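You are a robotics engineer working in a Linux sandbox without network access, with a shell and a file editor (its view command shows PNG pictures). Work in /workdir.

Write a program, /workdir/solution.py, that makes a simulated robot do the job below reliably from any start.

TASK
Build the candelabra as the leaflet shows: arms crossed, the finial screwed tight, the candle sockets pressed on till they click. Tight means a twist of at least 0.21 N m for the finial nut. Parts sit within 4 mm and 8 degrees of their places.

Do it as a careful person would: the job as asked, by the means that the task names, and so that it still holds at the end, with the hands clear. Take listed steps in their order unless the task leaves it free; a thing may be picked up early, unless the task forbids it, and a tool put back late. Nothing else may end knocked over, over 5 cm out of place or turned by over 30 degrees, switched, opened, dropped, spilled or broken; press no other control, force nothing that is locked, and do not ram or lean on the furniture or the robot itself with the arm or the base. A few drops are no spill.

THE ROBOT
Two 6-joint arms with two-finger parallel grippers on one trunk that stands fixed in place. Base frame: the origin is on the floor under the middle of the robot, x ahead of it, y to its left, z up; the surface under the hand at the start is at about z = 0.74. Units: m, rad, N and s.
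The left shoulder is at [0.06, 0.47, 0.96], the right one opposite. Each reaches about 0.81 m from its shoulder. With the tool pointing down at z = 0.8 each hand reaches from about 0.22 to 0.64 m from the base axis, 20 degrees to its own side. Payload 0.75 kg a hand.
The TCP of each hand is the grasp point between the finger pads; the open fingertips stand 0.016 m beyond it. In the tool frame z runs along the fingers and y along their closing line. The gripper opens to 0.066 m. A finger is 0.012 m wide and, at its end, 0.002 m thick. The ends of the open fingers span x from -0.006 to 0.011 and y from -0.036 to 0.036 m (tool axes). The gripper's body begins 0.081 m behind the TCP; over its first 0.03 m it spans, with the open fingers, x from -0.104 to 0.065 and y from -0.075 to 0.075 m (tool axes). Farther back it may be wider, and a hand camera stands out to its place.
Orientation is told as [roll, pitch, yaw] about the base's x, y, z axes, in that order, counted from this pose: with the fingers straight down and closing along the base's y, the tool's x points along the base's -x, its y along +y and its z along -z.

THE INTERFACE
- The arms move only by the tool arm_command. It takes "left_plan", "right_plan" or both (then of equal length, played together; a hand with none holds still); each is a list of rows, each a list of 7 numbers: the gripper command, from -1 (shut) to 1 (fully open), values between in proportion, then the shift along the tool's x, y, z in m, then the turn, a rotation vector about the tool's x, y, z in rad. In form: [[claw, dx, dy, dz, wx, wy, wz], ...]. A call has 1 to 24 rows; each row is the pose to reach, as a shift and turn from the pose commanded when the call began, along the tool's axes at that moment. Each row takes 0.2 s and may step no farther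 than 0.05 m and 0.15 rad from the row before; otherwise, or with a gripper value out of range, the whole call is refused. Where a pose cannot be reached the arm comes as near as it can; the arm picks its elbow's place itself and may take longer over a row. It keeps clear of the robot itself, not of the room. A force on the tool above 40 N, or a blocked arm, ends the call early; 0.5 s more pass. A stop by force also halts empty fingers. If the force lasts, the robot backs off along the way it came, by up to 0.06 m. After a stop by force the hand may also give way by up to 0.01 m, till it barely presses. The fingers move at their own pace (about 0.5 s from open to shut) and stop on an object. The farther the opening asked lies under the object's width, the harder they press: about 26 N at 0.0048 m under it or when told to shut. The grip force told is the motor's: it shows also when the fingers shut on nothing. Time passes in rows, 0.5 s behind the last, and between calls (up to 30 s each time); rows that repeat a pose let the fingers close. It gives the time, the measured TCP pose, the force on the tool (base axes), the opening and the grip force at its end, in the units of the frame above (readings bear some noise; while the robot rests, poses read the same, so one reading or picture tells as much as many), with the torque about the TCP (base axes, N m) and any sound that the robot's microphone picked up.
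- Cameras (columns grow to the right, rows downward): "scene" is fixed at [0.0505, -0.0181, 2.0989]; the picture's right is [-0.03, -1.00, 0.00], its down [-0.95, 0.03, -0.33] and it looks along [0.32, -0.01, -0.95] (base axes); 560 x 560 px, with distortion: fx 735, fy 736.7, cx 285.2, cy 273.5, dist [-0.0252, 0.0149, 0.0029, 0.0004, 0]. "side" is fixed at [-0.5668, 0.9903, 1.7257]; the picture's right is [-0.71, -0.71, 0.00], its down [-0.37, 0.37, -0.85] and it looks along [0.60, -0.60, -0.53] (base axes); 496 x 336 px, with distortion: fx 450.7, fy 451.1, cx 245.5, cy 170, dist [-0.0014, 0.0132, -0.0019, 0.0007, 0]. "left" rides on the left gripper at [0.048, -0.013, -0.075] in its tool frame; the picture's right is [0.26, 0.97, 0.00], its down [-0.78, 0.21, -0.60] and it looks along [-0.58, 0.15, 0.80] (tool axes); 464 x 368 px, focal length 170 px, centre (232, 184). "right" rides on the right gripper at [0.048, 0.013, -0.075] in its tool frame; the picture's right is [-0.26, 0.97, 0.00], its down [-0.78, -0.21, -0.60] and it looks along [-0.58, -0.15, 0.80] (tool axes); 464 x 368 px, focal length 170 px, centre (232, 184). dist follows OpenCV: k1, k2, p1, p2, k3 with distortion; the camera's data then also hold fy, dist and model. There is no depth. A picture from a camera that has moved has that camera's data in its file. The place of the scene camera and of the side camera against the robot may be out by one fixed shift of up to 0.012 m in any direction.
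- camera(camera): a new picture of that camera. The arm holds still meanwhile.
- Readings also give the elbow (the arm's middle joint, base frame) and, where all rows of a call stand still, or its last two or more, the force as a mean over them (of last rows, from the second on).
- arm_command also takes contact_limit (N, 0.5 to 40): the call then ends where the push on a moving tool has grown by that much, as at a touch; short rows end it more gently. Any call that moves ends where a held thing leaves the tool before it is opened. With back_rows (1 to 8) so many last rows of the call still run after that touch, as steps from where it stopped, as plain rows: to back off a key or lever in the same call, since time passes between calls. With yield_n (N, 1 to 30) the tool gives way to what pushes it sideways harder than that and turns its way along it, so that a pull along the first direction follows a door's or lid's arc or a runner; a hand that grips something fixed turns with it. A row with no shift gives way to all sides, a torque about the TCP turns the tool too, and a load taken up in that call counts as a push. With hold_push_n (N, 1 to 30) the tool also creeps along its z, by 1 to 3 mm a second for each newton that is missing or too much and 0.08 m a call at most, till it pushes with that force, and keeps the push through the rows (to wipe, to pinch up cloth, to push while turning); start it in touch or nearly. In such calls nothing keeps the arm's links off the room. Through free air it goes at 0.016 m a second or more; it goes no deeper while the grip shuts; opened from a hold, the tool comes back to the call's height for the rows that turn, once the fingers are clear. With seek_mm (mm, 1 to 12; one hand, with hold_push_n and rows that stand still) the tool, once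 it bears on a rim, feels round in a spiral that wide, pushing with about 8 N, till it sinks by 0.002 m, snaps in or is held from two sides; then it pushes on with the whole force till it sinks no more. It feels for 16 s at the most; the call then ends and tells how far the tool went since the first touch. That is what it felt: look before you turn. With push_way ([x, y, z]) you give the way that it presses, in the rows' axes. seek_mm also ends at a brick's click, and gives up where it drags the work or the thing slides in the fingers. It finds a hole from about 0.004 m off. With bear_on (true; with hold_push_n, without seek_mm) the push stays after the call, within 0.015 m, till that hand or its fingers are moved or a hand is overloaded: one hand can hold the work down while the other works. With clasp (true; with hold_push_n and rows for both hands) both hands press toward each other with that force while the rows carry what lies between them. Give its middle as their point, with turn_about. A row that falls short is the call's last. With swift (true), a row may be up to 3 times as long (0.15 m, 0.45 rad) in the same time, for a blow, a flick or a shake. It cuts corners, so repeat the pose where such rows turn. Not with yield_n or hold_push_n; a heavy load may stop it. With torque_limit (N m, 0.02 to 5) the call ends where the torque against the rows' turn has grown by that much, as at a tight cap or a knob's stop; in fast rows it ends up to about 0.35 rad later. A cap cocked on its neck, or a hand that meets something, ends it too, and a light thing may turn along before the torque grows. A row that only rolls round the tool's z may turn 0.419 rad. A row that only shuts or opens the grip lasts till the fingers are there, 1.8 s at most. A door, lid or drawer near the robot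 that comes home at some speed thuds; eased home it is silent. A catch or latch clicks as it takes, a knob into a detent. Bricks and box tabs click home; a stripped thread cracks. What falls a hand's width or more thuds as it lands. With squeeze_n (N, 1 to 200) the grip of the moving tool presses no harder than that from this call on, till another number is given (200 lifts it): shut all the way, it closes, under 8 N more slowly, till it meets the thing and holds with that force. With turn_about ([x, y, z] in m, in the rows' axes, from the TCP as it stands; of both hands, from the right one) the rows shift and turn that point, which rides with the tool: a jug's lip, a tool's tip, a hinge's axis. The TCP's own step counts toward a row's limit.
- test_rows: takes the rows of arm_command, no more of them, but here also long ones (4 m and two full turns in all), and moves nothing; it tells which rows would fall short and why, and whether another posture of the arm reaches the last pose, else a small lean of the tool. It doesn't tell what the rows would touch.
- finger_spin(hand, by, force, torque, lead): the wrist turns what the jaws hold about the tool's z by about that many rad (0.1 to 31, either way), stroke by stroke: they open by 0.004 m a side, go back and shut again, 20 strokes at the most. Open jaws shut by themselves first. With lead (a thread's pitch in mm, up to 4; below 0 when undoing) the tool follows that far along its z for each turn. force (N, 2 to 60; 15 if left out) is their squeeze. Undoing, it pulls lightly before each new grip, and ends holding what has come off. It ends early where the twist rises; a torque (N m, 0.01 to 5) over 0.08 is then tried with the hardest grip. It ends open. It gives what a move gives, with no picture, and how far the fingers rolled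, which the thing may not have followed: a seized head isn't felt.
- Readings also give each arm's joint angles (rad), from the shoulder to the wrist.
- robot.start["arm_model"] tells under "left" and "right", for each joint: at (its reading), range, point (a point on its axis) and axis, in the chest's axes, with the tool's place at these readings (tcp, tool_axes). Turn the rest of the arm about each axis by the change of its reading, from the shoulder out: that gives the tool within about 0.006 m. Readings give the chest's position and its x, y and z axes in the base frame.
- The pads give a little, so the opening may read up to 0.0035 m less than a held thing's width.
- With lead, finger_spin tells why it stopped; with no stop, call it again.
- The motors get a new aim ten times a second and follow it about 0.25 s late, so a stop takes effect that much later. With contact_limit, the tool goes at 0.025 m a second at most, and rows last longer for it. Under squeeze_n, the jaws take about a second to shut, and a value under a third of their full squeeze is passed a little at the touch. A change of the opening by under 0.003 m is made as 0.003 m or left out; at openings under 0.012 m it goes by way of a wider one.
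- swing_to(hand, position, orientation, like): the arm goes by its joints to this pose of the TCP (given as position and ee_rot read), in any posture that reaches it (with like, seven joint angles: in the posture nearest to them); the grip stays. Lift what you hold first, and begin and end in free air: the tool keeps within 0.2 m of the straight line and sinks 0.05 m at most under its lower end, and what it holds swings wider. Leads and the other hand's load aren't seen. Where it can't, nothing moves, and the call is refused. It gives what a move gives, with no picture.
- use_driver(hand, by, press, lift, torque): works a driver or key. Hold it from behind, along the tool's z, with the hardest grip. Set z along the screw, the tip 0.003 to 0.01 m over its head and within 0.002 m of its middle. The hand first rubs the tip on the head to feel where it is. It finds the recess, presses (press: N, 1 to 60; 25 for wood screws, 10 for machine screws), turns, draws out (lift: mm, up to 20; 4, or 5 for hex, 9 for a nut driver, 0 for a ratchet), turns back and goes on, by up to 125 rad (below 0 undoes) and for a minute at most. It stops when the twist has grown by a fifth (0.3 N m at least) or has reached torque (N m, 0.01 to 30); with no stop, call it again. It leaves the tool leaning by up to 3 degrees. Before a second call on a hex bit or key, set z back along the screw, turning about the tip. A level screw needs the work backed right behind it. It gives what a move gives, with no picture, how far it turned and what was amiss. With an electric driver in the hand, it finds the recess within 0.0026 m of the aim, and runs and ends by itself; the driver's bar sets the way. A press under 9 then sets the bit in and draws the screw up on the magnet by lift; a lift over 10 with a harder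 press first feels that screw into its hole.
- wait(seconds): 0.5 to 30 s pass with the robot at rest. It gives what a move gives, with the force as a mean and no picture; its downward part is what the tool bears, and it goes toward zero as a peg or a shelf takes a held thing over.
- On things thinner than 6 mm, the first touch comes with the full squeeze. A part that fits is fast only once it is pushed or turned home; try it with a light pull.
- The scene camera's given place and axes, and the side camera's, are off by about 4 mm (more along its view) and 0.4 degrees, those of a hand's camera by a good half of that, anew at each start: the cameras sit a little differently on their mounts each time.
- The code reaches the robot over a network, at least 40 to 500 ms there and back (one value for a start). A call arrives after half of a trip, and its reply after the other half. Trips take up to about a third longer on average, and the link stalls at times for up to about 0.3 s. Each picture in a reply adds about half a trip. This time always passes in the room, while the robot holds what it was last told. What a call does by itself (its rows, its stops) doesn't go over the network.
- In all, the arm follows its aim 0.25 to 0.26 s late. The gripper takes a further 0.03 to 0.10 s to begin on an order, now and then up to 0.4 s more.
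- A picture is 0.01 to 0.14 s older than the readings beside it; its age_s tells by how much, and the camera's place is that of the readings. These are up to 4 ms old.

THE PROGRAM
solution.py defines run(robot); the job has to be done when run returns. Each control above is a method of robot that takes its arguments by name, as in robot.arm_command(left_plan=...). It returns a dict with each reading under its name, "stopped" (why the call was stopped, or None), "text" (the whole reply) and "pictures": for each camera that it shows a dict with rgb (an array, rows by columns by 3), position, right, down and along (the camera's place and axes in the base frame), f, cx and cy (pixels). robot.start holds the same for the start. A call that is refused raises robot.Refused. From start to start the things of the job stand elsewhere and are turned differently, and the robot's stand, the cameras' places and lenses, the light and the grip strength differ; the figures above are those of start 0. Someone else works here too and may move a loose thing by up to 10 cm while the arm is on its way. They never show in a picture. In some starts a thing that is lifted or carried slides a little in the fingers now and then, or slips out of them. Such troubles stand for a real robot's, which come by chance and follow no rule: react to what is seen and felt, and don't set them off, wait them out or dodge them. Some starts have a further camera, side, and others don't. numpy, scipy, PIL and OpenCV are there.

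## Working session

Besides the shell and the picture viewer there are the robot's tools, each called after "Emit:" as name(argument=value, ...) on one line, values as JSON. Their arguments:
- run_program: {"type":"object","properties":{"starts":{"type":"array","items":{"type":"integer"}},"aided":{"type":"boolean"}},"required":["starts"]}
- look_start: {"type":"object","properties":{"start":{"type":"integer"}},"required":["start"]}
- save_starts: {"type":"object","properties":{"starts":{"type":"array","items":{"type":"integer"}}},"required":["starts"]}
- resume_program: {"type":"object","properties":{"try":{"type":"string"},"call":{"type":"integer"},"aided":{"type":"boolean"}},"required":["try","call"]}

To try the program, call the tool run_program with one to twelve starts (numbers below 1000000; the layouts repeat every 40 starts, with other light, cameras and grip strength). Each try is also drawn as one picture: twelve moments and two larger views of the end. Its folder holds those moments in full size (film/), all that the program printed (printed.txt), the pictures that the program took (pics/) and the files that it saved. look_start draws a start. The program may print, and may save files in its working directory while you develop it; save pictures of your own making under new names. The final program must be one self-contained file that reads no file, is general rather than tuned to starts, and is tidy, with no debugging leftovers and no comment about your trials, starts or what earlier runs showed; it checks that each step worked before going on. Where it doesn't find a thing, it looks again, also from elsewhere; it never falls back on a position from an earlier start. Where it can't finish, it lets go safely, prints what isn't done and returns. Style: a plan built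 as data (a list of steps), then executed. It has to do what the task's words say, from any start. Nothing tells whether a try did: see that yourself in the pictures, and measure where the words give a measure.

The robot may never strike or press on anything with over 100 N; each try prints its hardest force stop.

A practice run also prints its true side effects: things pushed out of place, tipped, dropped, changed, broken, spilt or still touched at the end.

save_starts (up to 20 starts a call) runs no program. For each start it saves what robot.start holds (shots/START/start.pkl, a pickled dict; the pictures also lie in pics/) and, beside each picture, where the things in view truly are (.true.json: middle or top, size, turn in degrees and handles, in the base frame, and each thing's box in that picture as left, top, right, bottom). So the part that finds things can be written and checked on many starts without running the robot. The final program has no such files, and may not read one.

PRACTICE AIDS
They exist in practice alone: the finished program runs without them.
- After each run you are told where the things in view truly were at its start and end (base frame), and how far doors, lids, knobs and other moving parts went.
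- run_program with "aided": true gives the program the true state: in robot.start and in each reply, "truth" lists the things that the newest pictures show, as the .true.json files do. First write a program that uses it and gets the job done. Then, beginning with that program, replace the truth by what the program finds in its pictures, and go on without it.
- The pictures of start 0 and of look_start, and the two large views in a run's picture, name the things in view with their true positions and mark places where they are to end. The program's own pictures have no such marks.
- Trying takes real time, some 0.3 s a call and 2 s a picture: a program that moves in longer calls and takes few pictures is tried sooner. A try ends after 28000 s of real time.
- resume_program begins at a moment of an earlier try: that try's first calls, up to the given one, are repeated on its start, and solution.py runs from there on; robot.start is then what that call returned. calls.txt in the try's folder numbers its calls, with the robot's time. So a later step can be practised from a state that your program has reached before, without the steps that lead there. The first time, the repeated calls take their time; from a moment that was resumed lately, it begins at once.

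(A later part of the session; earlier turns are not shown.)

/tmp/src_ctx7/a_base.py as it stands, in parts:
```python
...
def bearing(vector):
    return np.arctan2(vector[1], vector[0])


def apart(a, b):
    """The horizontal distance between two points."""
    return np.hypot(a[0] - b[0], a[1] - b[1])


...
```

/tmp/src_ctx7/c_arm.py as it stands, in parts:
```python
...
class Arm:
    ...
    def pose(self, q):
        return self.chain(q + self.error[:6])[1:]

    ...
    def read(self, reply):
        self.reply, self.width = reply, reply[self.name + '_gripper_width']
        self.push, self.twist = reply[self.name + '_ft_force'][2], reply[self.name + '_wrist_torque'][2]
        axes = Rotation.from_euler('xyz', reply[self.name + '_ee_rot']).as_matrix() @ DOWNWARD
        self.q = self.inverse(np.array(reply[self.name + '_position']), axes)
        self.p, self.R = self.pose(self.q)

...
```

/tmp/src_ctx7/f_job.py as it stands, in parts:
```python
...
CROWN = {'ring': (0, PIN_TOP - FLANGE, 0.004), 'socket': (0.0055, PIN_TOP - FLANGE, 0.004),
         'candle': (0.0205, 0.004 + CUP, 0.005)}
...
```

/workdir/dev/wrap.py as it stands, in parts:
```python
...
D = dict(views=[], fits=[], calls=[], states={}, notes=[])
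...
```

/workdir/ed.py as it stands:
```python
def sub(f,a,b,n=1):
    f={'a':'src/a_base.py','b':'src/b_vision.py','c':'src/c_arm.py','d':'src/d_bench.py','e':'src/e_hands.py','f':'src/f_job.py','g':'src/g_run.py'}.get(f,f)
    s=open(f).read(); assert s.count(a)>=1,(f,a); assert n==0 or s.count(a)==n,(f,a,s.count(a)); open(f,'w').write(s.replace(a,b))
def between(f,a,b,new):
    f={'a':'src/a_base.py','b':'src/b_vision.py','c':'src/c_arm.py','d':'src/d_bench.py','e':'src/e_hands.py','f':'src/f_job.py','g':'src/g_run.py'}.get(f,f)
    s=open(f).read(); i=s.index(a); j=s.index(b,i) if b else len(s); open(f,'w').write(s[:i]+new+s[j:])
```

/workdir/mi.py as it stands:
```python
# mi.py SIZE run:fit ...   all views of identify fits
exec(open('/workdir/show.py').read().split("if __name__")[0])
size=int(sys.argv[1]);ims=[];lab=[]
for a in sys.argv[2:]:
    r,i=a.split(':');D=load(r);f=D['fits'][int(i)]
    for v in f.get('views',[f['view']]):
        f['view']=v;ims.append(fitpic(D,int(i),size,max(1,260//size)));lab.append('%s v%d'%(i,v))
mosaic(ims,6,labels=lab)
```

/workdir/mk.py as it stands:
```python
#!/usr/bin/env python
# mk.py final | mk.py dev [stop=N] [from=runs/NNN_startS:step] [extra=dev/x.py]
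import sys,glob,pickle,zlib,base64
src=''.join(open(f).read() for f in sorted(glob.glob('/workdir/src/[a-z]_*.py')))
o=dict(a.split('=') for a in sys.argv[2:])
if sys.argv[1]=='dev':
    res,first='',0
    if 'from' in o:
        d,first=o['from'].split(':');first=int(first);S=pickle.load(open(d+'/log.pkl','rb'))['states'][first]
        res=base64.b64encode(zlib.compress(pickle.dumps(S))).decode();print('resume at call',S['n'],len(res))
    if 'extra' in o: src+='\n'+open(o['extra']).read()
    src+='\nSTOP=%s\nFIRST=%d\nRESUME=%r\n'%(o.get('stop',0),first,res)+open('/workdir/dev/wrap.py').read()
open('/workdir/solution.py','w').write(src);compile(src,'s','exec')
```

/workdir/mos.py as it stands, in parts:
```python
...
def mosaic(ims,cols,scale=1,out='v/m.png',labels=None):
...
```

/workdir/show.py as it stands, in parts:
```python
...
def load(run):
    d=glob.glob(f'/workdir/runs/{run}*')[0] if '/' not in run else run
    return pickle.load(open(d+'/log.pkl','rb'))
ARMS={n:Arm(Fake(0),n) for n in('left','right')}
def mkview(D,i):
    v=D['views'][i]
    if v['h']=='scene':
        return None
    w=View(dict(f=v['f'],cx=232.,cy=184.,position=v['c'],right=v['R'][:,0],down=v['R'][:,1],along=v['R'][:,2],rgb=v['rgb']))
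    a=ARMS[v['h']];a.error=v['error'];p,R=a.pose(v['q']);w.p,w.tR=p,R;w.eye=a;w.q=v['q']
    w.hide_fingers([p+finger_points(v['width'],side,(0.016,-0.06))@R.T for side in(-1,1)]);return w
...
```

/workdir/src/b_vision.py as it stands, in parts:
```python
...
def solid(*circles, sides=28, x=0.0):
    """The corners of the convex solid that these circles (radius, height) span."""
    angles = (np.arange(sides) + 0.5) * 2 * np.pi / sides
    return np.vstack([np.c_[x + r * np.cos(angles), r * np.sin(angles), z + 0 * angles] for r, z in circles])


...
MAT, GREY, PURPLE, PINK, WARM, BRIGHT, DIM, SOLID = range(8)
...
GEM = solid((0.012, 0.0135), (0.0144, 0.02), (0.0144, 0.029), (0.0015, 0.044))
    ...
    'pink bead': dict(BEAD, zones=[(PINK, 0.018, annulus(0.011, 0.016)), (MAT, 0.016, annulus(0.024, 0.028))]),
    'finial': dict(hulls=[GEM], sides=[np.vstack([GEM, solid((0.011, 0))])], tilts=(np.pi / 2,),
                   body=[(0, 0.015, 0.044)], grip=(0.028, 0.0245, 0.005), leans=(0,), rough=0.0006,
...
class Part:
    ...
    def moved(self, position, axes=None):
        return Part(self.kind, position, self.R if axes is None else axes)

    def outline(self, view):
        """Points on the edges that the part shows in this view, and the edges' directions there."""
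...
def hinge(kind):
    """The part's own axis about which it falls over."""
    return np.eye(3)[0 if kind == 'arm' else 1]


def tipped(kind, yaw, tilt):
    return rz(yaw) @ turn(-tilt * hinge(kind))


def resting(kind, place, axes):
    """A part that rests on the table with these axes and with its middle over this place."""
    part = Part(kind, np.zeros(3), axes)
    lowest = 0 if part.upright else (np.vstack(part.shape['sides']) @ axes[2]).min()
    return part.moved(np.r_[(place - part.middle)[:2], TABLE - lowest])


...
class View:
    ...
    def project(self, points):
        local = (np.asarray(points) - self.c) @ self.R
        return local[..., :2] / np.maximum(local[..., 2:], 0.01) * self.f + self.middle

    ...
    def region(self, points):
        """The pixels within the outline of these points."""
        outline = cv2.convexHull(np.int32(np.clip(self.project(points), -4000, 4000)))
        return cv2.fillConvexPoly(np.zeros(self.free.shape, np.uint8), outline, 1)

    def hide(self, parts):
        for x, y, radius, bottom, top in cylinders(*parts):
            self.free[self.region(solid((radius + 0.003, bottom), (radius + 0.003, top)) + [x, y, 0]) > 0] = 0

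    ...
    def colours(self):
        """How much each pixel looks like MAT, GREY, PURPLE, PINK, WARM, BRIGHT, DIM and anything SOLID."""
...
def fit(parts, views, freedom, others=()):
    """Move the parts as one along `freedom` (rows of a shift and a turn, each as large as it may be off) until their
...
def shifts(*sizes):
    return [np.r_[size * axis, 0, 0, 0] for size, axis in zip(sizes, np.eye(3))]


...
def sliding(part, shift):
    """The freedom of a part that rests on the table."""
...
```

View /workdir/v/m.png

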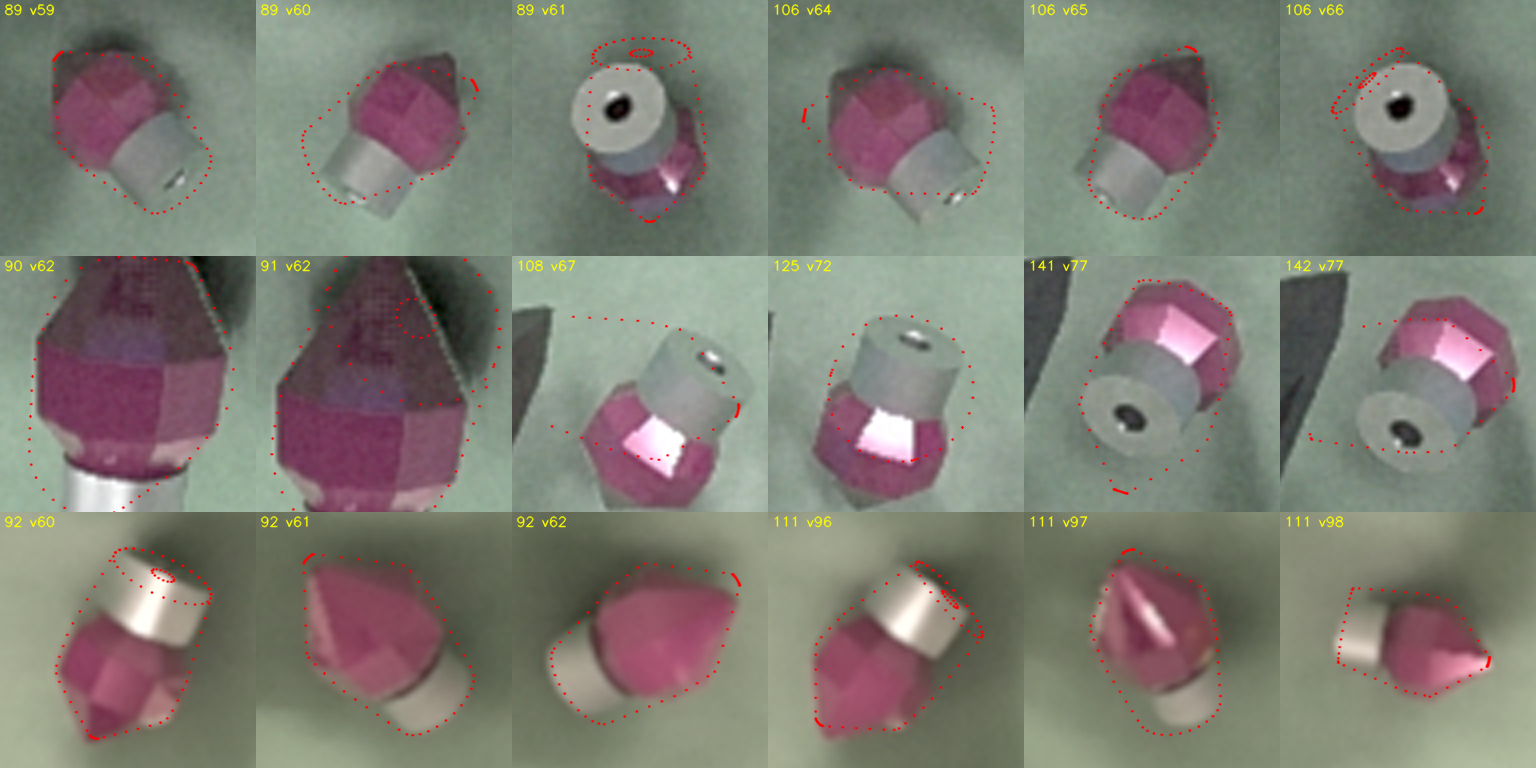

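```bash
cd /workdir && f=runs/056_start29/printed_full.txt; awk '/step 16/{p=1} p' $f | grep -v "gone\|genexpr" | head -90 | cut -c1-170
```

```text
[578 993s] == step 16 put on socket 2 real 609
[578 993s]   pick socket [ 0.6317 -0.3397] right cost 1.22 lean 0.30 -> [0.2813 0.1063 0.8844]
[584 1010s]    fit 207 confirm socket sup 0.74 d [0.2 0.2 0. ] [0. 0. 0.]
[584 1010s]    fit 208 identify socket 1 views sup 0.74 [ 0.6319 -0.3395  0.757 ] tilt 0 yaw 0
[594 1021s]    fit 209 gauge socket sup 0.76 d [ 1.7  0.3 -1. ] [-0.2  1.   0. ]
[594 1021s]   held [ 4.9 -0.  31.2] w 0.027 gf 26.9
[596 1027s]    fit 210 gauge socket sup 0.82 d [-0.   0.7 -0.1] [ 0.5 -0.2 -0. ]
[596 1027s]    fit 214 locate pin sup 0.87 d [ 0.1 -0.2  0. ] [0. 0. 0.]
[600 1034s]    sink from [0.2812 0.1042 0.8918] to [0.2809 0.1026 0.8859] want 0.8836 F [-2.5, -4.2, 1.5]
[604 1038s]    fit 218 locate pin sup 0.29 d [-0.  -2.8  0. ] [0. 0. 0.]
[604 1038s] Could not put on socket 2: the pin is not to be seen.
[612 1054s]    fit 219 find_foot foot sup 0.71 d [1.3 0.4 0. ] [0. 0. 0.]
[628 1098s]    fit 232 identify socket 3 views sup 0.44 [ 0.4503 -0.4405  0.7534] tilt 90 yaw -63
[634 1116s]    fit 233 identify socket 1 views sup 0.44 [0.7161 0.2463 0.7534] tilt 90 yaw 14
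[644 1142s]    fit 234 identify socket 3 views sup 0.41 [ 0.3606 -0.4856  0.7534] tilt 90 yaw -132
[648 1154s]    fit 235 identify socket 1 views sup 0.40 [ 0.5451 -0.5801  0.757 ] tilt 0 yaw 0
[653 1169s]    fit 236 identify socket 2 views sup 0.32 [ 0.5391 -0.5744  0.7534] tilt 90 yaw 85
[659 1189s]    fit 237 identify socket 2 views sup 0.51 [ 0.5366 -0.5381  0.757 ] tilt 180 yaw 180
[711 1282s]    fit 238 identify socket 3 views sup 0.42 [ 0.3617 -0.4873  0.7534] tilt 90 yaw -117
[714 1290s]    fit 239 identify socket 1 views sup 0.76 [ 0.7063 -0.1439  0.7534] tilt 90 yaw 83
[714 1290s]   scan [('foot', 319, 18, 0.75), ('rack', 521, -181, 0.69), ('sock', 410, -160, 0.84), ('sock', 443, -414, 0.84), ('cand', 516, -259, 0.0), ('cand', 519, -207
[714 1290s] == step 16 put on socket 2 real 755
[714 1290s]   pick socket [ 0.4431 -0.4137] right cost 1.25 lean 0.45 -> [0.2809 0.1024 0.8842]
[716 1297s]    fit 240 confirm socket sup 0.84 d [1.  0.5 0. ] [0. 0. 0.]
[726 1308s]    fit 241 gauge socket sup 0.77 d [-0.6 -0.8 -1.1] [ 0.8 -0.6  0. ]
[726 1308s]   held [10.4 -0.  31.8] w 0.027 gf 26.5
[727 1311s]   ! arm_command ['heard: thud', 'stopped in row 7 (right hand): the held thing left the tool; the commanded pose is now the measured one']
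[727 1311s] Could not put on socket 2: stopped in row 7 (right hand): the held thing left the tool; the commanded pose is now the measured one.
[734 1321s]    fit 242 find_foot foot sup 0.72 d [1.3 0.3 0. ] [0. 0. 0.]
[751 1365s]    fit 255 identify socket 3 views sup 0.51 [ 0.6137 -0.3075  0.7534] tilt 90 yaw 38
[758 1380s]    fit 256 identify socket 3 views sup 0.45 [ 0.612  -0.307   0.7534] tilt 90 yaw 18
[764 1398s]    fit 257 identify socket 1 views sup 0.54 [0.7161 0.2422 0.7534] tilt 90 yaw -71
[770 1414s]    fit 258 identify socket 1 views sup 0.33 [ 0.5452 -0.5802  0.757 ] tilt 180 yaw 180
[777 1429s]    fit 259 identify socket 3 views sup 0.44 [ 0.3611 -0.485   0.7534] tilt 90 yaw -134
[780 1440s]    fit 260 identify socket 1 views sup 0.46 [ 0.5469 -0.5811  0.757 ] tilt 0 yaw 0
[831 1528s]    fit 261 identify socket 3 views sup 0.44 [ 0.6179 -0.3033  0.7534] tilt 90 yaw 46
[838 1544s]    fit 262 identify socket 3 views sup 0.47 [ 0.6138 -0.308   0.7534] tilt 90 yaw 6
[846 1564s]    fit 263 identify socket 3 views sup 0.41 [ 0.3675 -0.4887  0.7534] tilt 90 yaw -24
[849 1573s]    fit 264 identify socket 1 views sup 0.60 [ 0.7024 -0.1437  0.7534] tilt 90 yaw -99
[855 1591s]    fit 265 identify socket 1 views sup 0.33 [0.7065 0.238  0.7534] tilt 90 yaw 108
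[865 1618s]    fit 266 identify socket 3 views sup 0.47 [ 0.3739 -0.5374  0.7534] tilt 90 yaw 158
[865 1618s]   scan [('foot', 319, 18, 0.75), ('rack', 521, -181, 0.69), ('sock', 410, -160, 0.84), ('cand', 516, -259, 0.0), ('cand', 519, -207, 0.0), ('cand', 522, -155,
[865 1618s] == step 16 put on socket 2 real 912
[865 1618s]   pick socket [ 0.4102 -0.1605] right cost 1.27 lean 0.30 -> [0.2809 0.1024 0.8842]
[867 1624s]    fit 267 confirm socket sup 0.85 d [-0.1 -0.6  0. ] [0. 0. 0.]
[872 1630s]    fit 268 gauge socket sup 0.68 d [-0.1 -0.1  0.1] [ 0.5 -0.1  0. ]
[872 1630s]    fit 269 gauge socket sup 0.70 d [-0.2 -0.3  0.4] [ 0.6 -0.1  0. ]
[872 1630s]   held [ 8.1  0.1 29.7] w 0.0264 gf 27.7
[874 1634s]    fit 270 gauge socket sup 0.84 d [-0.1  0.1 -0. ] [ 0.2 -0.2  0. ]
[874 1634s]    fit 274 locate pin sup 0.50 d [-0.  -0.6  0. ] [0. 0. 0.]
[884 1656s]    sink from [0.2804 0.1036 0.9045] to [0.2819 0.1064 0.9003] want 0.8833 F [2.3, 8.1, 15.7]
[890 1666s]    sink from [0.2809 0.1039 0.895 ] to [0.2813 0.1057 0.8931] want 0.8833 F [-0.2, 3.7, 7.2]
[897 1678s]    sink from [0.2793 0.1011 0.897 ] to [0.2815 0.1037 0.8928] want 0.8833 F [0.9, 0.6, 7.9]
[899 1681s]   ! arm_command ['heard: thud']
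[900 1681s]    fit 275 gauge socket sup 0.44 d [-0.3 -1.  -1.3] [-0.  0.  0.]
[900 1681s]    fit 276 gauge socket sup 0.47 d [ 0.2 -0.3 -2.4] [-3.8  3.2  0. ]
[900 1681s]    fit 280 locate pin sup 0.62 d [-1.2  2.7  0. ] [0. 0. 0.]
[910 1701s]    sink from [0.2781 0.1041 0.8902] to [0.2785 0.1043 0.8883] want 0.8831 F [-1.6, -4.1, 4.1]
[919 1718s]    sink from [0.2797 0.1049 0.8953] to [0.2807 0.1063 0.8875] want 0.8831 F [-0.8, -3.7, 5.8]
[929 1737s]    sink from [0.2773 0.1025 0.8908] to [0.2777 0.1039 0.8883] want 0.8831 F [-1.1, -1.1, 5.2]
[934 1745s]    sink from [0.2774 0.1045 0.8935] to [0.2775 0.1052 0.8882] want 0.8831 F [-1.0, -1.7, 5.3]
[946 1768s]    sink from [0.2798 0.1041 0.8923] to [0.2812 0.1067 0.8874] want 0.8831 F [-0.2, -3.1, 4.3]
[953 1781s]    sink from [0.2802 0.1064 0.8934] to [0.2808 0.1067 0.8871] want 0.8831 F [0.0, -0.7, 3.5]
[960 1793s]    sink from [0.2766 0.1021 0.8939] to [0.2731 0.1001 0.8829] want 0.8831 F [-3.1, -6.3, 5.5]
[964 1797s]    fit 284 locate pin sup 0.47 d [-2.5 -1.4  0. ] [0. 0. 0.]
[964 1797s]    fit 285 check socket sup 0.40 d [-1.  -0.2 -0.7] [0. 0. 0.]
[964 1797s] == step 17 press socket 2 until it clicks real 1059
[970 1817s]    fit 289 locate pin sup 0.79 d [-2.4  0.5  0. ] [0. 0. 0.]
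[970 1817s]    fit 290 check socket sup 0.86 d [-0.9  0.2  0.2] [0. 0. 0.]
[975 1826s]    sink from [0.2783 0.1046 0.9211] to [0.2789 0.1017 0.9196] want 0.9130 F [-1.1, -0.4, 8.2]
[985 1839s] Could not press socket 2 until it clicks: the socket does not click.
[993 1853s]    fit 291 find_foot foot sup 0.62 d [0.6 0.6 0. ] [0. 0. 0.]
[1000 1872s]    fit 298 identify socket 3 views sup 0.50 [ 0.612  -0.3088  0.7534] tilt 90 yaw 37
[1007 1888s]    fit 299 identify socket 3 views sup 0.44 [ 0.6119 -0.3067  0.7534] tilt 90 yaw 21
[1013 1905s]    fit 300 identify socket 1 views sup 0.46 [0.7232 0.2417 0.7534] tilt 90 yaw -35
[1019 1921s]    fit 301 identify socket 1 views sup 0.35 [ 0.5456 -0.5794  0.757 ] tilt 180 yaw 180
[1026 1936s]    fit 302 identify socket 3 views sup 0.46 [ 0.3611 -0.4856  0.7534] tilt 90 yaw -131
[1032 1959s]    fit 303 identify socket 2 views sup 0.25 [ 0.5387 -0.575   0.7534] tilt 90 yaw 72
[1083 2048s]    fit 304 identify socket 3 views sup 0.46 [ 0.6187 -0.3031  0.7534] tilt 90 yaw -119
[1090 2064s]    fit 305 identify socket 3 views sup 0.39 [ 0.614  -0.3077  0.7534] tilt 90 yaw 4
[1098 2084s]    fit 306 identify socket 3 views sup 0.43 [ 0.3608 -0.4846  0.7534] tilt 90 yaw -131
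[1101 2092s]    fit 307 identify socket 1 views sup 0.72 [ 0.7049 -0.1436  0.7534] tilt 90 yaw -98
[1107 2111s]    fit 308 identify socket 1 views sup 0.48 [0.7099 0.24   0.7534] tilt 90 yaw -72
[1117 2137s]    fit 309 identify socket 3 views sup 0.44 [ 0.3762 -0.5418  0.7534] tilt 90 yaw 158
[1117 2137s]   scan [('foot', 320, 19, 0.75), ('rack', 521, -181, 0.69), ('cand', 516, -259, 0.0), ('cand', 519, -207, 0.0), ('cand', 522, -155, 0.0), ('cand', 526, -103,
[1117 2137s] == step 17 press socket 2 until it clicks real 1237
[1123 2154s]    fit 313 locate pin sup 0.73 d [ 0.2 -0.1  0. ] [0. 0. 0.]
[1123 2154s]    fit 314 check socket sup 0.60 d [ 0.5 -1.6  0. ] [0. 0. 0.]
[1127 2162s]    sink from [0.2785 0.1044 0.9205] to [0.2785 0.105  0.9143] want 0.9133 F [0.6, 0.6, 0.9]
[1140 2178s] Could not press socket 2 until it clicks: the socket does not click.
```

```bash
cd /workdir && f=runs/056_start29/printed_full.txt; grep -n "genexpr" $f | head -14 | cut -c1-150; python show.py 056_start29 calls 596 604 | cut -c1-200; python mi.py 86 056_start29:214 056_start29:218 056_start29:226 056_start29:229 056_start29:274 056_start29:280 056_start29:284 056_start29:290 056_start29:255 056_start29:239 056_start29:232 056_start29:234
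```

```text
182:[619 1071s]    fit 227 <genexpr> socket sup 0.38 d [-1.3  0.3 -1.8] [0. 0. 0.]
183:[619 1071s]    fit 228 <genexpr> socket sup 0.34 d [ 0.9 -1.  -1.5] [0. 0. 0.]
184:[619 1071s]    fit 229 <genexpr> socket sup 0.36 d [ 1.7 -2.9 -2. ] [0. 0. 0.]
185:[619 1071s]    fit 230 <genexpr> socket sup 0.32 d [ 0.1 -3.2 -1.5] [0. 0. 0.]
186:[619 1071s]    fit 231 <genexpr> socket sup 0.25 d [ 2.7 -2.8 -1.5] [0. 0. 0.]
205:[741 1338s]    fit 250 <genexpr> socket sup 0.36 d [-0.1  0.2 -1.2] [0. 0. 0.]
206:[741 1338s]    fit 251 <genexpr> socket sup 0.33 d [ 1.3 -1.8 -1. ] [0. 0. 0.]
207:[741 1338s]    fit 252 <genexpr> socket sup 0.31 d [ 1.  -2.7 -2.6] [0. 0. 0.]
208:[741 1338s]    fit 253 <genexpr> socket sup 0.31 d [ 0.1 -3.7 -1. ] [0. 0. 0.]
209:[741 1338s]    fit 254 <genexpr> socket sup 0.33 d [-2.7  0.2  0.5] [0. 0. 0.]
597 r follow [0.2814 0.0988 0.9279] hd 69.5 lag [ 1 40  1  1  4  1] F [2.6, 6.3, 0.1] M [0.0, 0.02, 0.0] w 0.027 27.2
598 r poise [0.2795 0.1001 0.927 ] hd 69.9 lag [ 0 12  7  2  1 -2] F [0.5, 2.3, 1.2] M [-0.09, 0.02, 0.01] w 0.027 27.0
599 r poise [0.2795 0.099  0.9232] hd 69.8 lag [ 0 12 20  1 -9 -1] F [0.8, 3.1, 1.2] M [-0.06, 0.03, -0.02] w 0.027 27.1
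600 r sink [0.2793 0.0978 0.9173] hd 69.8 lag [ 0  0 19  0 -4  0] F [-2.5, -4.2, 1.5] M [-0.05, -0.01, 0.02] w 0.027 26.9
601 r follow [0.2799 0.0986 0.9173] hd 69.8 lag [ 0 -6  3  0 -2 -1] F [-0.7, -3.8, 10.7] M [0.07, -0.03, -0.01] w 0.027 26.5
602 r grip [0.2789 0.0965 0.9085] hd 69.8 lag [ 0  0 19  0 -9 -1] F [0.4, 1.2, 1.5] M [-0.09, 0.04, 0.01] w 0.038 0.1
603 r follow [0.2786 0.0967 0.9549] hd 69.9 lag [ 1 12 16  0  0 -2] F [-0.5, -4.2, -1.7] M [0.08, -0.03, 0.0] w 0.038 0.1Traceback (most recent call last):
  File "/workdir/mi.py", line 7, in <module>
    f['view']=v;ims.append(fitpic(D,int(i),size,max(1,260//size)));lab.append('%s v%d'%(i,v))
                           ~~~~~~^^^^^^^^^^^^^^^^^^^^^^^^^^^^^^^^
  File "<string>", line 16, in fitpic
  File "<string>", line 388, in edges
  File "<string>", line 210, in outline
AttributeError: 'NoneType' object has no attribute 'c'
```

View /workdir/v/m.png

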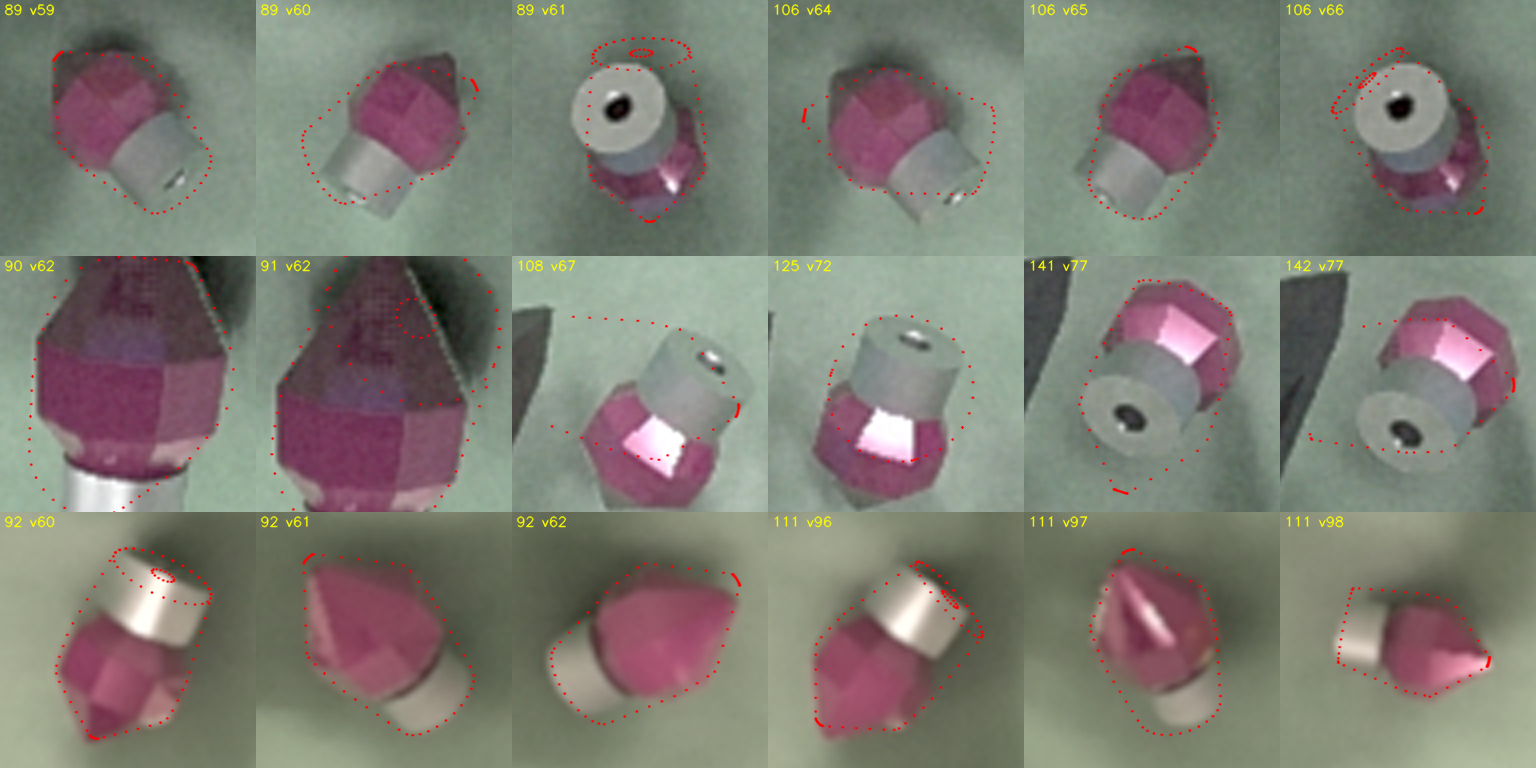

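```bash
cd /workdir && R=056_start29; python mi.py 86 $R:214 $R:218 $R:227 $R:250 $R:274 $R:280 $R:284 $R:290 $R:255 $R:239 $R:232 $R:234
```

```text
(no output)
```

View /workdir/v/m.png

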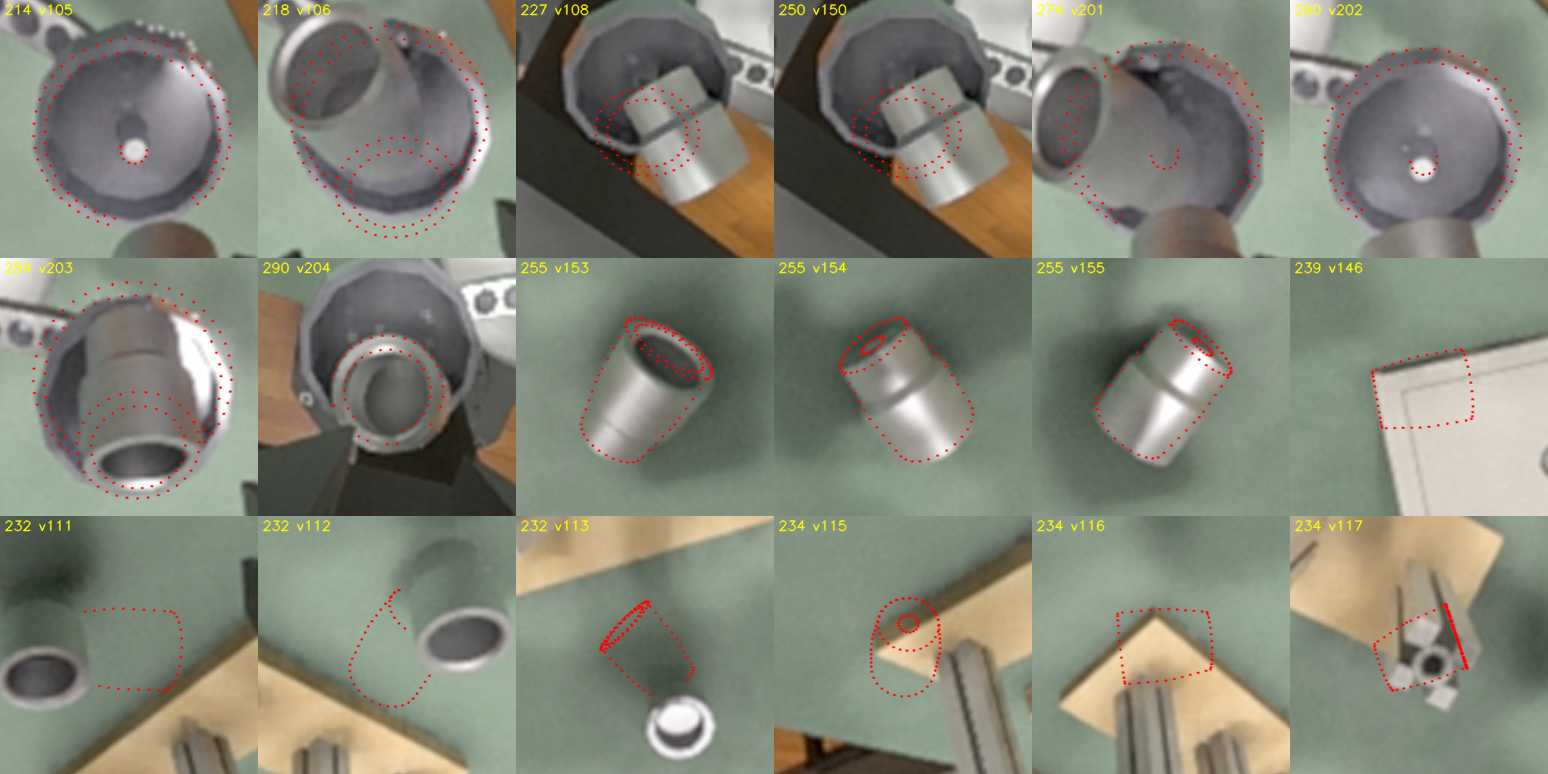

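```bash
cd /workdir && cat > an6.py <<'E'
exec(open('/workdir/show.py').read().split("if __name__")[0])
import re,collections
S=collections.defaultdict(list)
for d in sorted(sum((glob.glob(f'/workdir/runs/{r}_*') for r in sys.argv[1:]),[])):
    try: D=load(d)
    except Exception: continue
    calls={c['n']:c for c in D['calls']};err={v['h']:v['error'] for v in D['views']}
    L=open(d+'/printed_full.txt').read().split('\n');step=''
    for l in L:
        if '== step' in l: step=l
        m=re.match(r'\[(\d+) .*sink from \[(.*)\] to \[(.*)\] want ([\d.]+) F \[(.*)\]',l)
        if m and ('put on' in step or 'put in' in step):
            n=int(m[1]);a,b=(np.array(m[k].split(),float) for k in(2,3));kind='socket' if 'socket' in step else 'ring' if 'ring' in step else 'candle'
            rest,mouth,depth=CROWN[kind];mz=float(m[4])+depth+.003
            S[kind,'from'].append((a[2]-mz)*1e3)
            if b[2]>=mz-depth: S[kind,'miss'].append((b[2]-mz)*1e3)
            else:
                S[kind,'in'].append((b[2]-mz)*1e3)
                c0,c1=calls[n],calls.get(n+1)
                A=ARMS[c0['h']];A.error=err[c0['h']];z=b[2]+A.pose(c1['q'])[0][2]-A.pose(c0['q'])[0][2]
                S[kind,'low'].append((z-(mz-mouth+rest))*1e3);S[kind,'F'].append(c1['F'][2])
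                if kind=='socket' and (S[kind,'low'][-1]>3.5 or c1['F'][2]>7): print(d[-12:],n,'low %.1f F %.1f'%(S[kind,'low'][-1],c1['F'][2]))
for k in sorted(S): print(k,len(S[k]),np.percentile(S[k],[0,2,10,50,90,98,100]).round(1))
E
python an6.py 054 056
```

```text
/054_start16 554 low 0.5 F 7.9
/054_start17 618 low 3.2 F 11.8
/054_start17 660 low 0.9 F 11.1
/054_start18 614 low 0.5 F 9.6
/054_start18 653 low 3.1 F 12.0
/054_start19 647 low 0.3 F 10.1
/054_start19 688 low 1.3 F 11.8
/054_start20 540 low 1.0 F 10.8
/054_start20 579 low 0.7 F 9.7
/054_start20 615 low 0.5 F 9.6
/054_start20 649 low 0.8 F 10.6
/054_start21 621 low -0.1 F 7.3
/054_start24 588 low 2.3 F 8.3
/054_start24 627 low 1.1 F 10.6
/054_start25 675 low 3.1 F 7.7
/054_start25 719 low 1.4 F 9.6
/056_start10 633 low 1.0 F 8.5
/056_start23 684 low 2.5 F 10.0
/056_start23 718 low 0.2 F 9.5
/056_start23 763 low 1.0 F 10.2
/056_start23 800 low 0.7 F 8.1
/056_start27 571 low 1.0 F 9.2
/056_start29 600 low 5.7 F 10.7
/056_start29 960 low -1.3 F 10.0
/056_start31 613 low -0.0 F 10.0
/056_start31 648 low 3.2 F 9.0
/056_start32 567 low 0.7 F 10.8
s/056_start6 713 low 4.5 F 14.2
s/056_start8 537 low -0.4 F 9.3
s/056_start8 578 low 1.9 F 8.7
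s/056_start9 655 low 0.5 F 8.9
('candle', 'F') 69 [-1.   0.1  0.8  1.9  8.3  9.3 14. ]
('candle', 'from') 81 [-1.9  0.1  2.8  4.9  7.1  7.6  7.9]
('candle', 'in') 69 [-12.2 -11.1 -10.   -8.1  -6.3  -5.3  -5.2]
('candle', 'low') 69 [-2.8 -2.6 -1.9 -0.6  1.2  3.1 11.9]
('candle', 'miss') 12 [-4.8 -4.7 -4.5 -3.1 -2.5 -2.4 -2.4]
('ring', 'F') 75 [ 0.3  1.   1.9  6.2 10.8 11.9 12.9]
('ring', 'from') 80 [-1.   1.3  2.   5.2  7.   8.3  8.8]
('ring', 'in') 75 [-12.7 -11.2 -10.2  -6.8  -5.2  -4.3  -4.3]
('ring', 'low') 75 [-2.2 -1.3 -0.2  0.5  1.8  3.1  3.7]
('ring', 'miss') 5 [-3.8 -3.8 -3.7 -2.9  1.3  2.2  2.4]
('socket', 'F') 71 [-0.9  0.7  1.9  6.7 10.7 11.9 14.2]
('socket', 'from') 92 [-1.5 -0.4  1.8  5.1  7.8  8.8 14.2]
('socket', 'in') 71 [-11.2 -10.5  -9.5  -7.1  -4.7  -4.2  -4.1]
('socket', 'low') 71 [-1.3 -0.6 -0.3  0.7  2.3  4.   5.7]
('socket', 'miss') 21 [-3.6 -3.4 -3.  -1.8  2.5  7.1 10. ]
```

```bash
cd /workdir && python - <<'E'
from ed import *
sub('b',"sides=[np.vstack([GEM, solid((0.011, 0))])], tilts=(np.pi / 2,),","sides=[np.vstack([GEM, solid((0.011, 0))])], tilts=(np.pi / 2, 2.28),")
E
./mk.py dev; cat > t9.py <<'E'
exec(open('/workdir/show.py').read().split("if __name__")[0])
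import time
cases=[]
for d in sorted(glob.glob('/workdir/runs/04[4-9]*')+glob.glob('/workdir/runs/05*')):
    try: D=load(d)
    except Exception: continue
    seen=[]
    for i,f in enumerate(D['fits']):
        if f['by']=='identify' and D['views'][f['view']]['by']=='look_at':
            g=Part(*f['before'][0])
            if sum(apart(g.middle,s)<.02 for s in seen)>=1: continue
            seen.append(g.middle)
            try: vs=[mkview(D,v) for v in f['views']]
            except Exception as e: continue
            cases.append((d[14:]+':%d'%i,g,[Part(*p) for p in f['others']],vs,f['support']))
    del D
def surround(part,view,others):
    cloud=np.vstack(part.shape.get('sides'))@part.R.T+part.p if part.kind!='arm' else None
    if cloud is None: return 1
    inner=view.region(cloud);px=view.f/np.linalg.norm(part.p-view.c)
    k=lambda r: cv2.dilate(inner,cv2.getStructuringElement(cv2.MORPH_ELLIPSE,(2*int(r*px)+3,)*2))>0
    v2=view.free.copy();view.hide(others);band=k(.006)&~k(.002)&(view.free>.9);view.free=v2
    return view.colours()[...,MAT][band].mean() if band.sum()>10 else 1
ims=[];lab=[]
for name,g,others,vs,old in cases:
    t=time.time();rated=[];kind=g.kind
    for tilt in (0, *g.shape.get('tilts', ())):
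        step = g.shape.get('period', np.pi / 6) if 0 < tilt < np.pi else 6
        for yaw in bearing(g.R @ hinge(kind)) - bearing(hinge(kind)) + np.arange(0, 6, step):
            part = resting(kind, g.middle, tipped(kind, yaw, tilt))
            fit([part], vs, sliding(part, 0.005), others)
            j=fit([part], vs, sliding(part, 0.0015), others)
            pv=np.mean([fit([part.moved(part.p)],[v],shifts(.001,.001),others) for v in vs])
            rated.append((pv,j,tilt,part))
    rated.sort(key=lambda e:-e[0]);pv,j,tilt,part=rated[0]
    riv=next((e for e in rated if abs(e[3].R[:,2]-part.R[:,2]).max()>.5),[0])
    su=np.mean([surround(part,v,others) for v in vs])
    print(len(ims),name,kind,len(vs),'old %.2f joint %.2f pv %.2f rival %.2f tilt %.0f sur %.2f  %.1fs'%(old,j,pv,riv[0],np.degrees(tilt),su,time.time()-t))
    v=vs[0];im=cv2.resize(np.uint8(255*np.clip(v.rgb[...,::-1]/255,0,1)**.7),None,fx=2,fy=2,interpolation=cv2.INTER_CUBIC);u=v.project(part.outline(v)[0])
    for a in u: cv2.circle(im,tuple(np.int32(((a+.5)*2-.5)*8)),4,(0,0,255),-1,cv2.LINE_AA,3)
    c=np.clip(u.mean(0)-40,0,[464-80,368-80]).astype(int)*2;lab.append(str(len(ims)));ims.append(im[c[1]:c[1]+160,c[0]:c[0]+160])
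mosaic(ims,9,labels=lab)
E
python t9.py
```

```text
0 045_start3:22 purple bead 3 old 0.91 joint 0.91 pv 0.91 rival 0.68 tilt 0 sur 1.00  1.8s
1 045_start3:45 purple bead 3 old 0.85 joint 0.85 pv 0.87 rival 0.73 tilt 55 sur 1.00  1.9s
2 045_start3:75 spacer 3 old 0.92 joint 0.92 pv 1.00 rival 0.40 tilt 0 sur 1.00  1.1s
3 045_start3:104 pink bead 3 old 0.82 joint 0.82 pv 0.92 rival 0.92 tilt 90 sur 1.00  2.0s
4 045_start3:160 arm 3 old 0.83 joint 0.83 pv 0.83 rival 0.52 tilt 0 sur 1.00  0.6s
5 045_start3:180 arm 3 old 0.15 joint 0.23 pv 0.28 rival 0.24 tilt 101 sur 1.00  0.6s
6 045_start3:181 arm 3 old 0.17 joint 0.22 pv 0.27 rival 0.24 tilt 101 sur 1.00  0.7s
7 045_start3:182 arm 1 old 0.47 joint 0.47 pv 0.46 rival 0.37 tilt 0 sur 1.00  0.3s
8 045_start3:183 arm 1 old 0.41 joint 0.41 pv 0.41 rival 0.25 tilt 0 sur 1.00  0.3s
9 045_start3:184 arm 2 old 0.25 joint 0.31 pv 0.29 rival 0.26 tilt 90 sur 1.00  0.5s
10 045_start3:228 arm 1 old 0.38 joint 0.39 pv 0.41 rival 0.34 tilt 90 sur 1.00  0.2s
11 045_start3:249 arm 1 old 0.46 joint 0.46 pv 0.46 rival 0.37 tilt 0 sur 1.00  0.3s
12 045_start3:269 arm 3 old 0.15 joint 0.21 pv 0.27 rival 0.23 tilt 90 sur 1.00  0.7s
13 045_start3:271 arm 1 old 0.35 joint 0.35 pv 0.35 rival 0.26 tilt 0 sur 1.00  0.2s
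14 045_start3:273 arm 1 old 0.31 joint 0.33 pv 0.34 rival 0.32 tilt 90 sur 1.00  0.2s
15 045_start3:289 arm 3 old 0.17 joint 0.23 pv 0.26 rival 0.23 tilt 101 sur 1.00  0.7s
16 046_start2:95 finial 3 old 0.80 joint 0.90 pv 0.91 rival 0.68 tilt 0 sur 1.00  1.9s
17 046_start5:30 socket 3 old 0.72 joint 0.73 pv 0.70 rival 0.67 tilt 0 sur 0.98  1.1s
18 046_start7:94 finial 3 old 0.74 joint 0.70 pv 0.76 rival 0.54 tilt 90 sur 1.00  1.9s
19 046_start8:94 finial 3 old 0.68 joint 0.84 pv 0.83 rival 0.56 tilt 0 sur 1.00  2.0s
20 046_start9:76 arm 3 old 0.82 joint 0.82 pv 0.85 rival 0.51 tilt 0 sur 1.00  0.7s
21 053_start10:155 finial 3 old 0.60 joint 0.60 pv 0.65 rival 0.53 tilt 90 sur 0.99  2.0s
22 053_start14:112 finial 3 old 0.75 joint 0.89 pv 0.87 rival 0.63 tilt 0 sur 1.00  2.1s
23 054_start10:64 arm 3 old 0.74 joint 0.74 pv 0.82 rival 0.47 tilt 0 sur 1.00  0.8s
24 054_start10:112 arm 3 old 0.17 joint 0.21 pv 0.29 rival 0.25 tilt 101 sur 1.00  0.8s
25 054_start10:113 arm 3 old 0.16 joint 0.21 pv 0.33 rival 0.26 tilt 101 sur 1.00  0.7s
26 054_start10:114 arm 1 old 0.47 joint 0.47 pv 0.50 rival 0.34 tilt 0 sur 1.00  0.2s
27 054_start10:115 arm 1 old 0.42 joint 0.42 pv 0.43 rival 0.37 tilt 0 sur 1.00  0.2s
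28 054_start10:116 arm 3 old 0.18 joint 0.16 pv 0.22 rival 0.21 tilt 101 sur 1.00  0.7s
29 054_start10:117 arm 1 old 0.42 joint 0.42 pv 0.43 rival 0.33 tilt 0 sur 1.00  0.2s
30 054_start10:173 arm 1 old 0.60 joint 0.60 pv 0.59 rival 0.34 tilt 0 sur 1.00  0.2s
31 054_start10:193 arm 1 old 0.33 joint 0.39 pv 0.38 rival 0.33 tilt 90 sur 1.00  0.2s
32 054_start10:216 arm 1 old 0.37 joint 0.37 pv 0.37 rival 0.26 tilt 0 sur 1.00  0.2s
33 054_start18:156 ring 3 old 0.58 joint 0.58 pv 0.84 rival 0.42 tilt 0 sur 1.00  0.2s
34 054_start19:86 finial 3 old 0.71 joint 0.71 pv 0.72 rival 0.51 tilt 90 sur 1.00  1.9s
35 054_start21:94 finial 3 old 0.83 joint 0.83 pv 0.83 rival 0.57 tilt 90 sur 1.00  2.1s
36 054_start22:30 socket 3 old 0.73 joint 0.73 pv 0.84 rival 0.64 tilt 0 sur 0.77  1.2s
37 054_start25:26 socket 3 old 0.84 joint 0.84 pv 0.89 rival 0.65 tilt 0 sur 1.00  1.2s
38 056_start10:30 pink bead 3 old 0.86 joint 0.86 pv 0.89 rival 0.70 tilt 0 sur 1.00  1.9s
39 056_start22:35 finial 3 old 0.75 joint 0.75 pv 0.75 rival 0.58 tilt 90 sur 1.00  2.1s
40 056_start23:92 finial 3 old 0.53 joint 0.53 pv 0.55 rival 0.54 tilt 131 sur 0.97  2.1s
41 056_start28:26 arm 3 old 0.78 joint 0.78 pv 0.84 rival 0.45 tilt 0 sur 1.00  0.7s
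42 056_start28:50 finial 3 old 0.86 joint 0.86 pv 0.86 rival 0.61 tilt 90 sur 1.00  1.8s
43 056_start29:92 finial 3 old 0.86 joint 0.86 pv 0.88 rival 0.55 tilt 90 sur 1.00  1.9s
44 056_start29:232 socket 3 old 0.44 joint 0.44 pv 0.35 rival 0.33 tilt 90 sur 0.81  1.0s
45 056_start29:233 socket 1 old 0.44 joint 0.40 pv 0.42 rival 0.42 tilt 90 sur 0.52  0.5s
46 056_start29:234 socket 3 old 0.41 joint 0.40 pv 0.41 rival 0.35 tilt 90 sur 0.62  1.2s
47 056_start29:235 socket 1 old 0.40 joint 0.40 pv 0.40 rival 0.38 tilt 0 sur 0.55  0.5s
48 056_start29:237 socket 2 old 0.51 joint 0.51 pv 0.49 rival 0.46 tilt 180 sur 0.49  0.8s
49 056_start29:239 socket 1 old 0.76 joint 0.76 pv 0.53 rival 0.33 tilt 90 sur 0.55  0.5s
50 056_start29:255 socket 3 old 0.51 joint 0.51 pv 0.52 rival 0.48 tilt 90 sur 1.00  1.2s
51 056_start29:266 socket 3 old 0.47 joint 0.47 pv 0.51 rival 0.42 tilt 90 sur 0.38  1.2s
52 056_start29:356 socket 3 old 0.48 joint 0.31 pv 0.39 rival 0.38 tilt 90 sur 0.32  1.1s
53 056_start29:372 socket 3 old 0.41 joint 0.41 pv 0.46 rival 0.40 tilt 90 sur 0.34  1.2s
54 056_start29:379 socket 3 old 0.15 joint 0.14 pv 0.15 rival 0.15 tilt 90 sur 1.00  1.1s
55 056_start30:89 finial 3 old 0.64 joint 0.77 pv 0.83 rival 0.72 tilt 131 sur 1.00  2.2s
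56 056_start31:83 finial 3 old 0.78 joint 0.78 pv 0.77 rival 0.61 tilt 90 sur 1.00  2.1s
57 056_start6:88 purple bead 3 old 0.66 joint 0.66 pv 0.85 rival 0.83 tilt 90 sur 1.00  2.0s
58 056_start6:155 finial 3 old 0.69 joint 0.69 pv 0.74 rival 0.55 tilt 90 sur 0.99  2.2s
59 056_start6:174 finial 3 old 0.75 joint 0.74 pv 0.80 rival 0.55 tilt 90 sur 1.00  2.1s
60 056_start8:91 finial 3 old 0.79 joint 0.79 pv 0.83 rival 0.59 tilt 90 sur 1.00  2.1s
```

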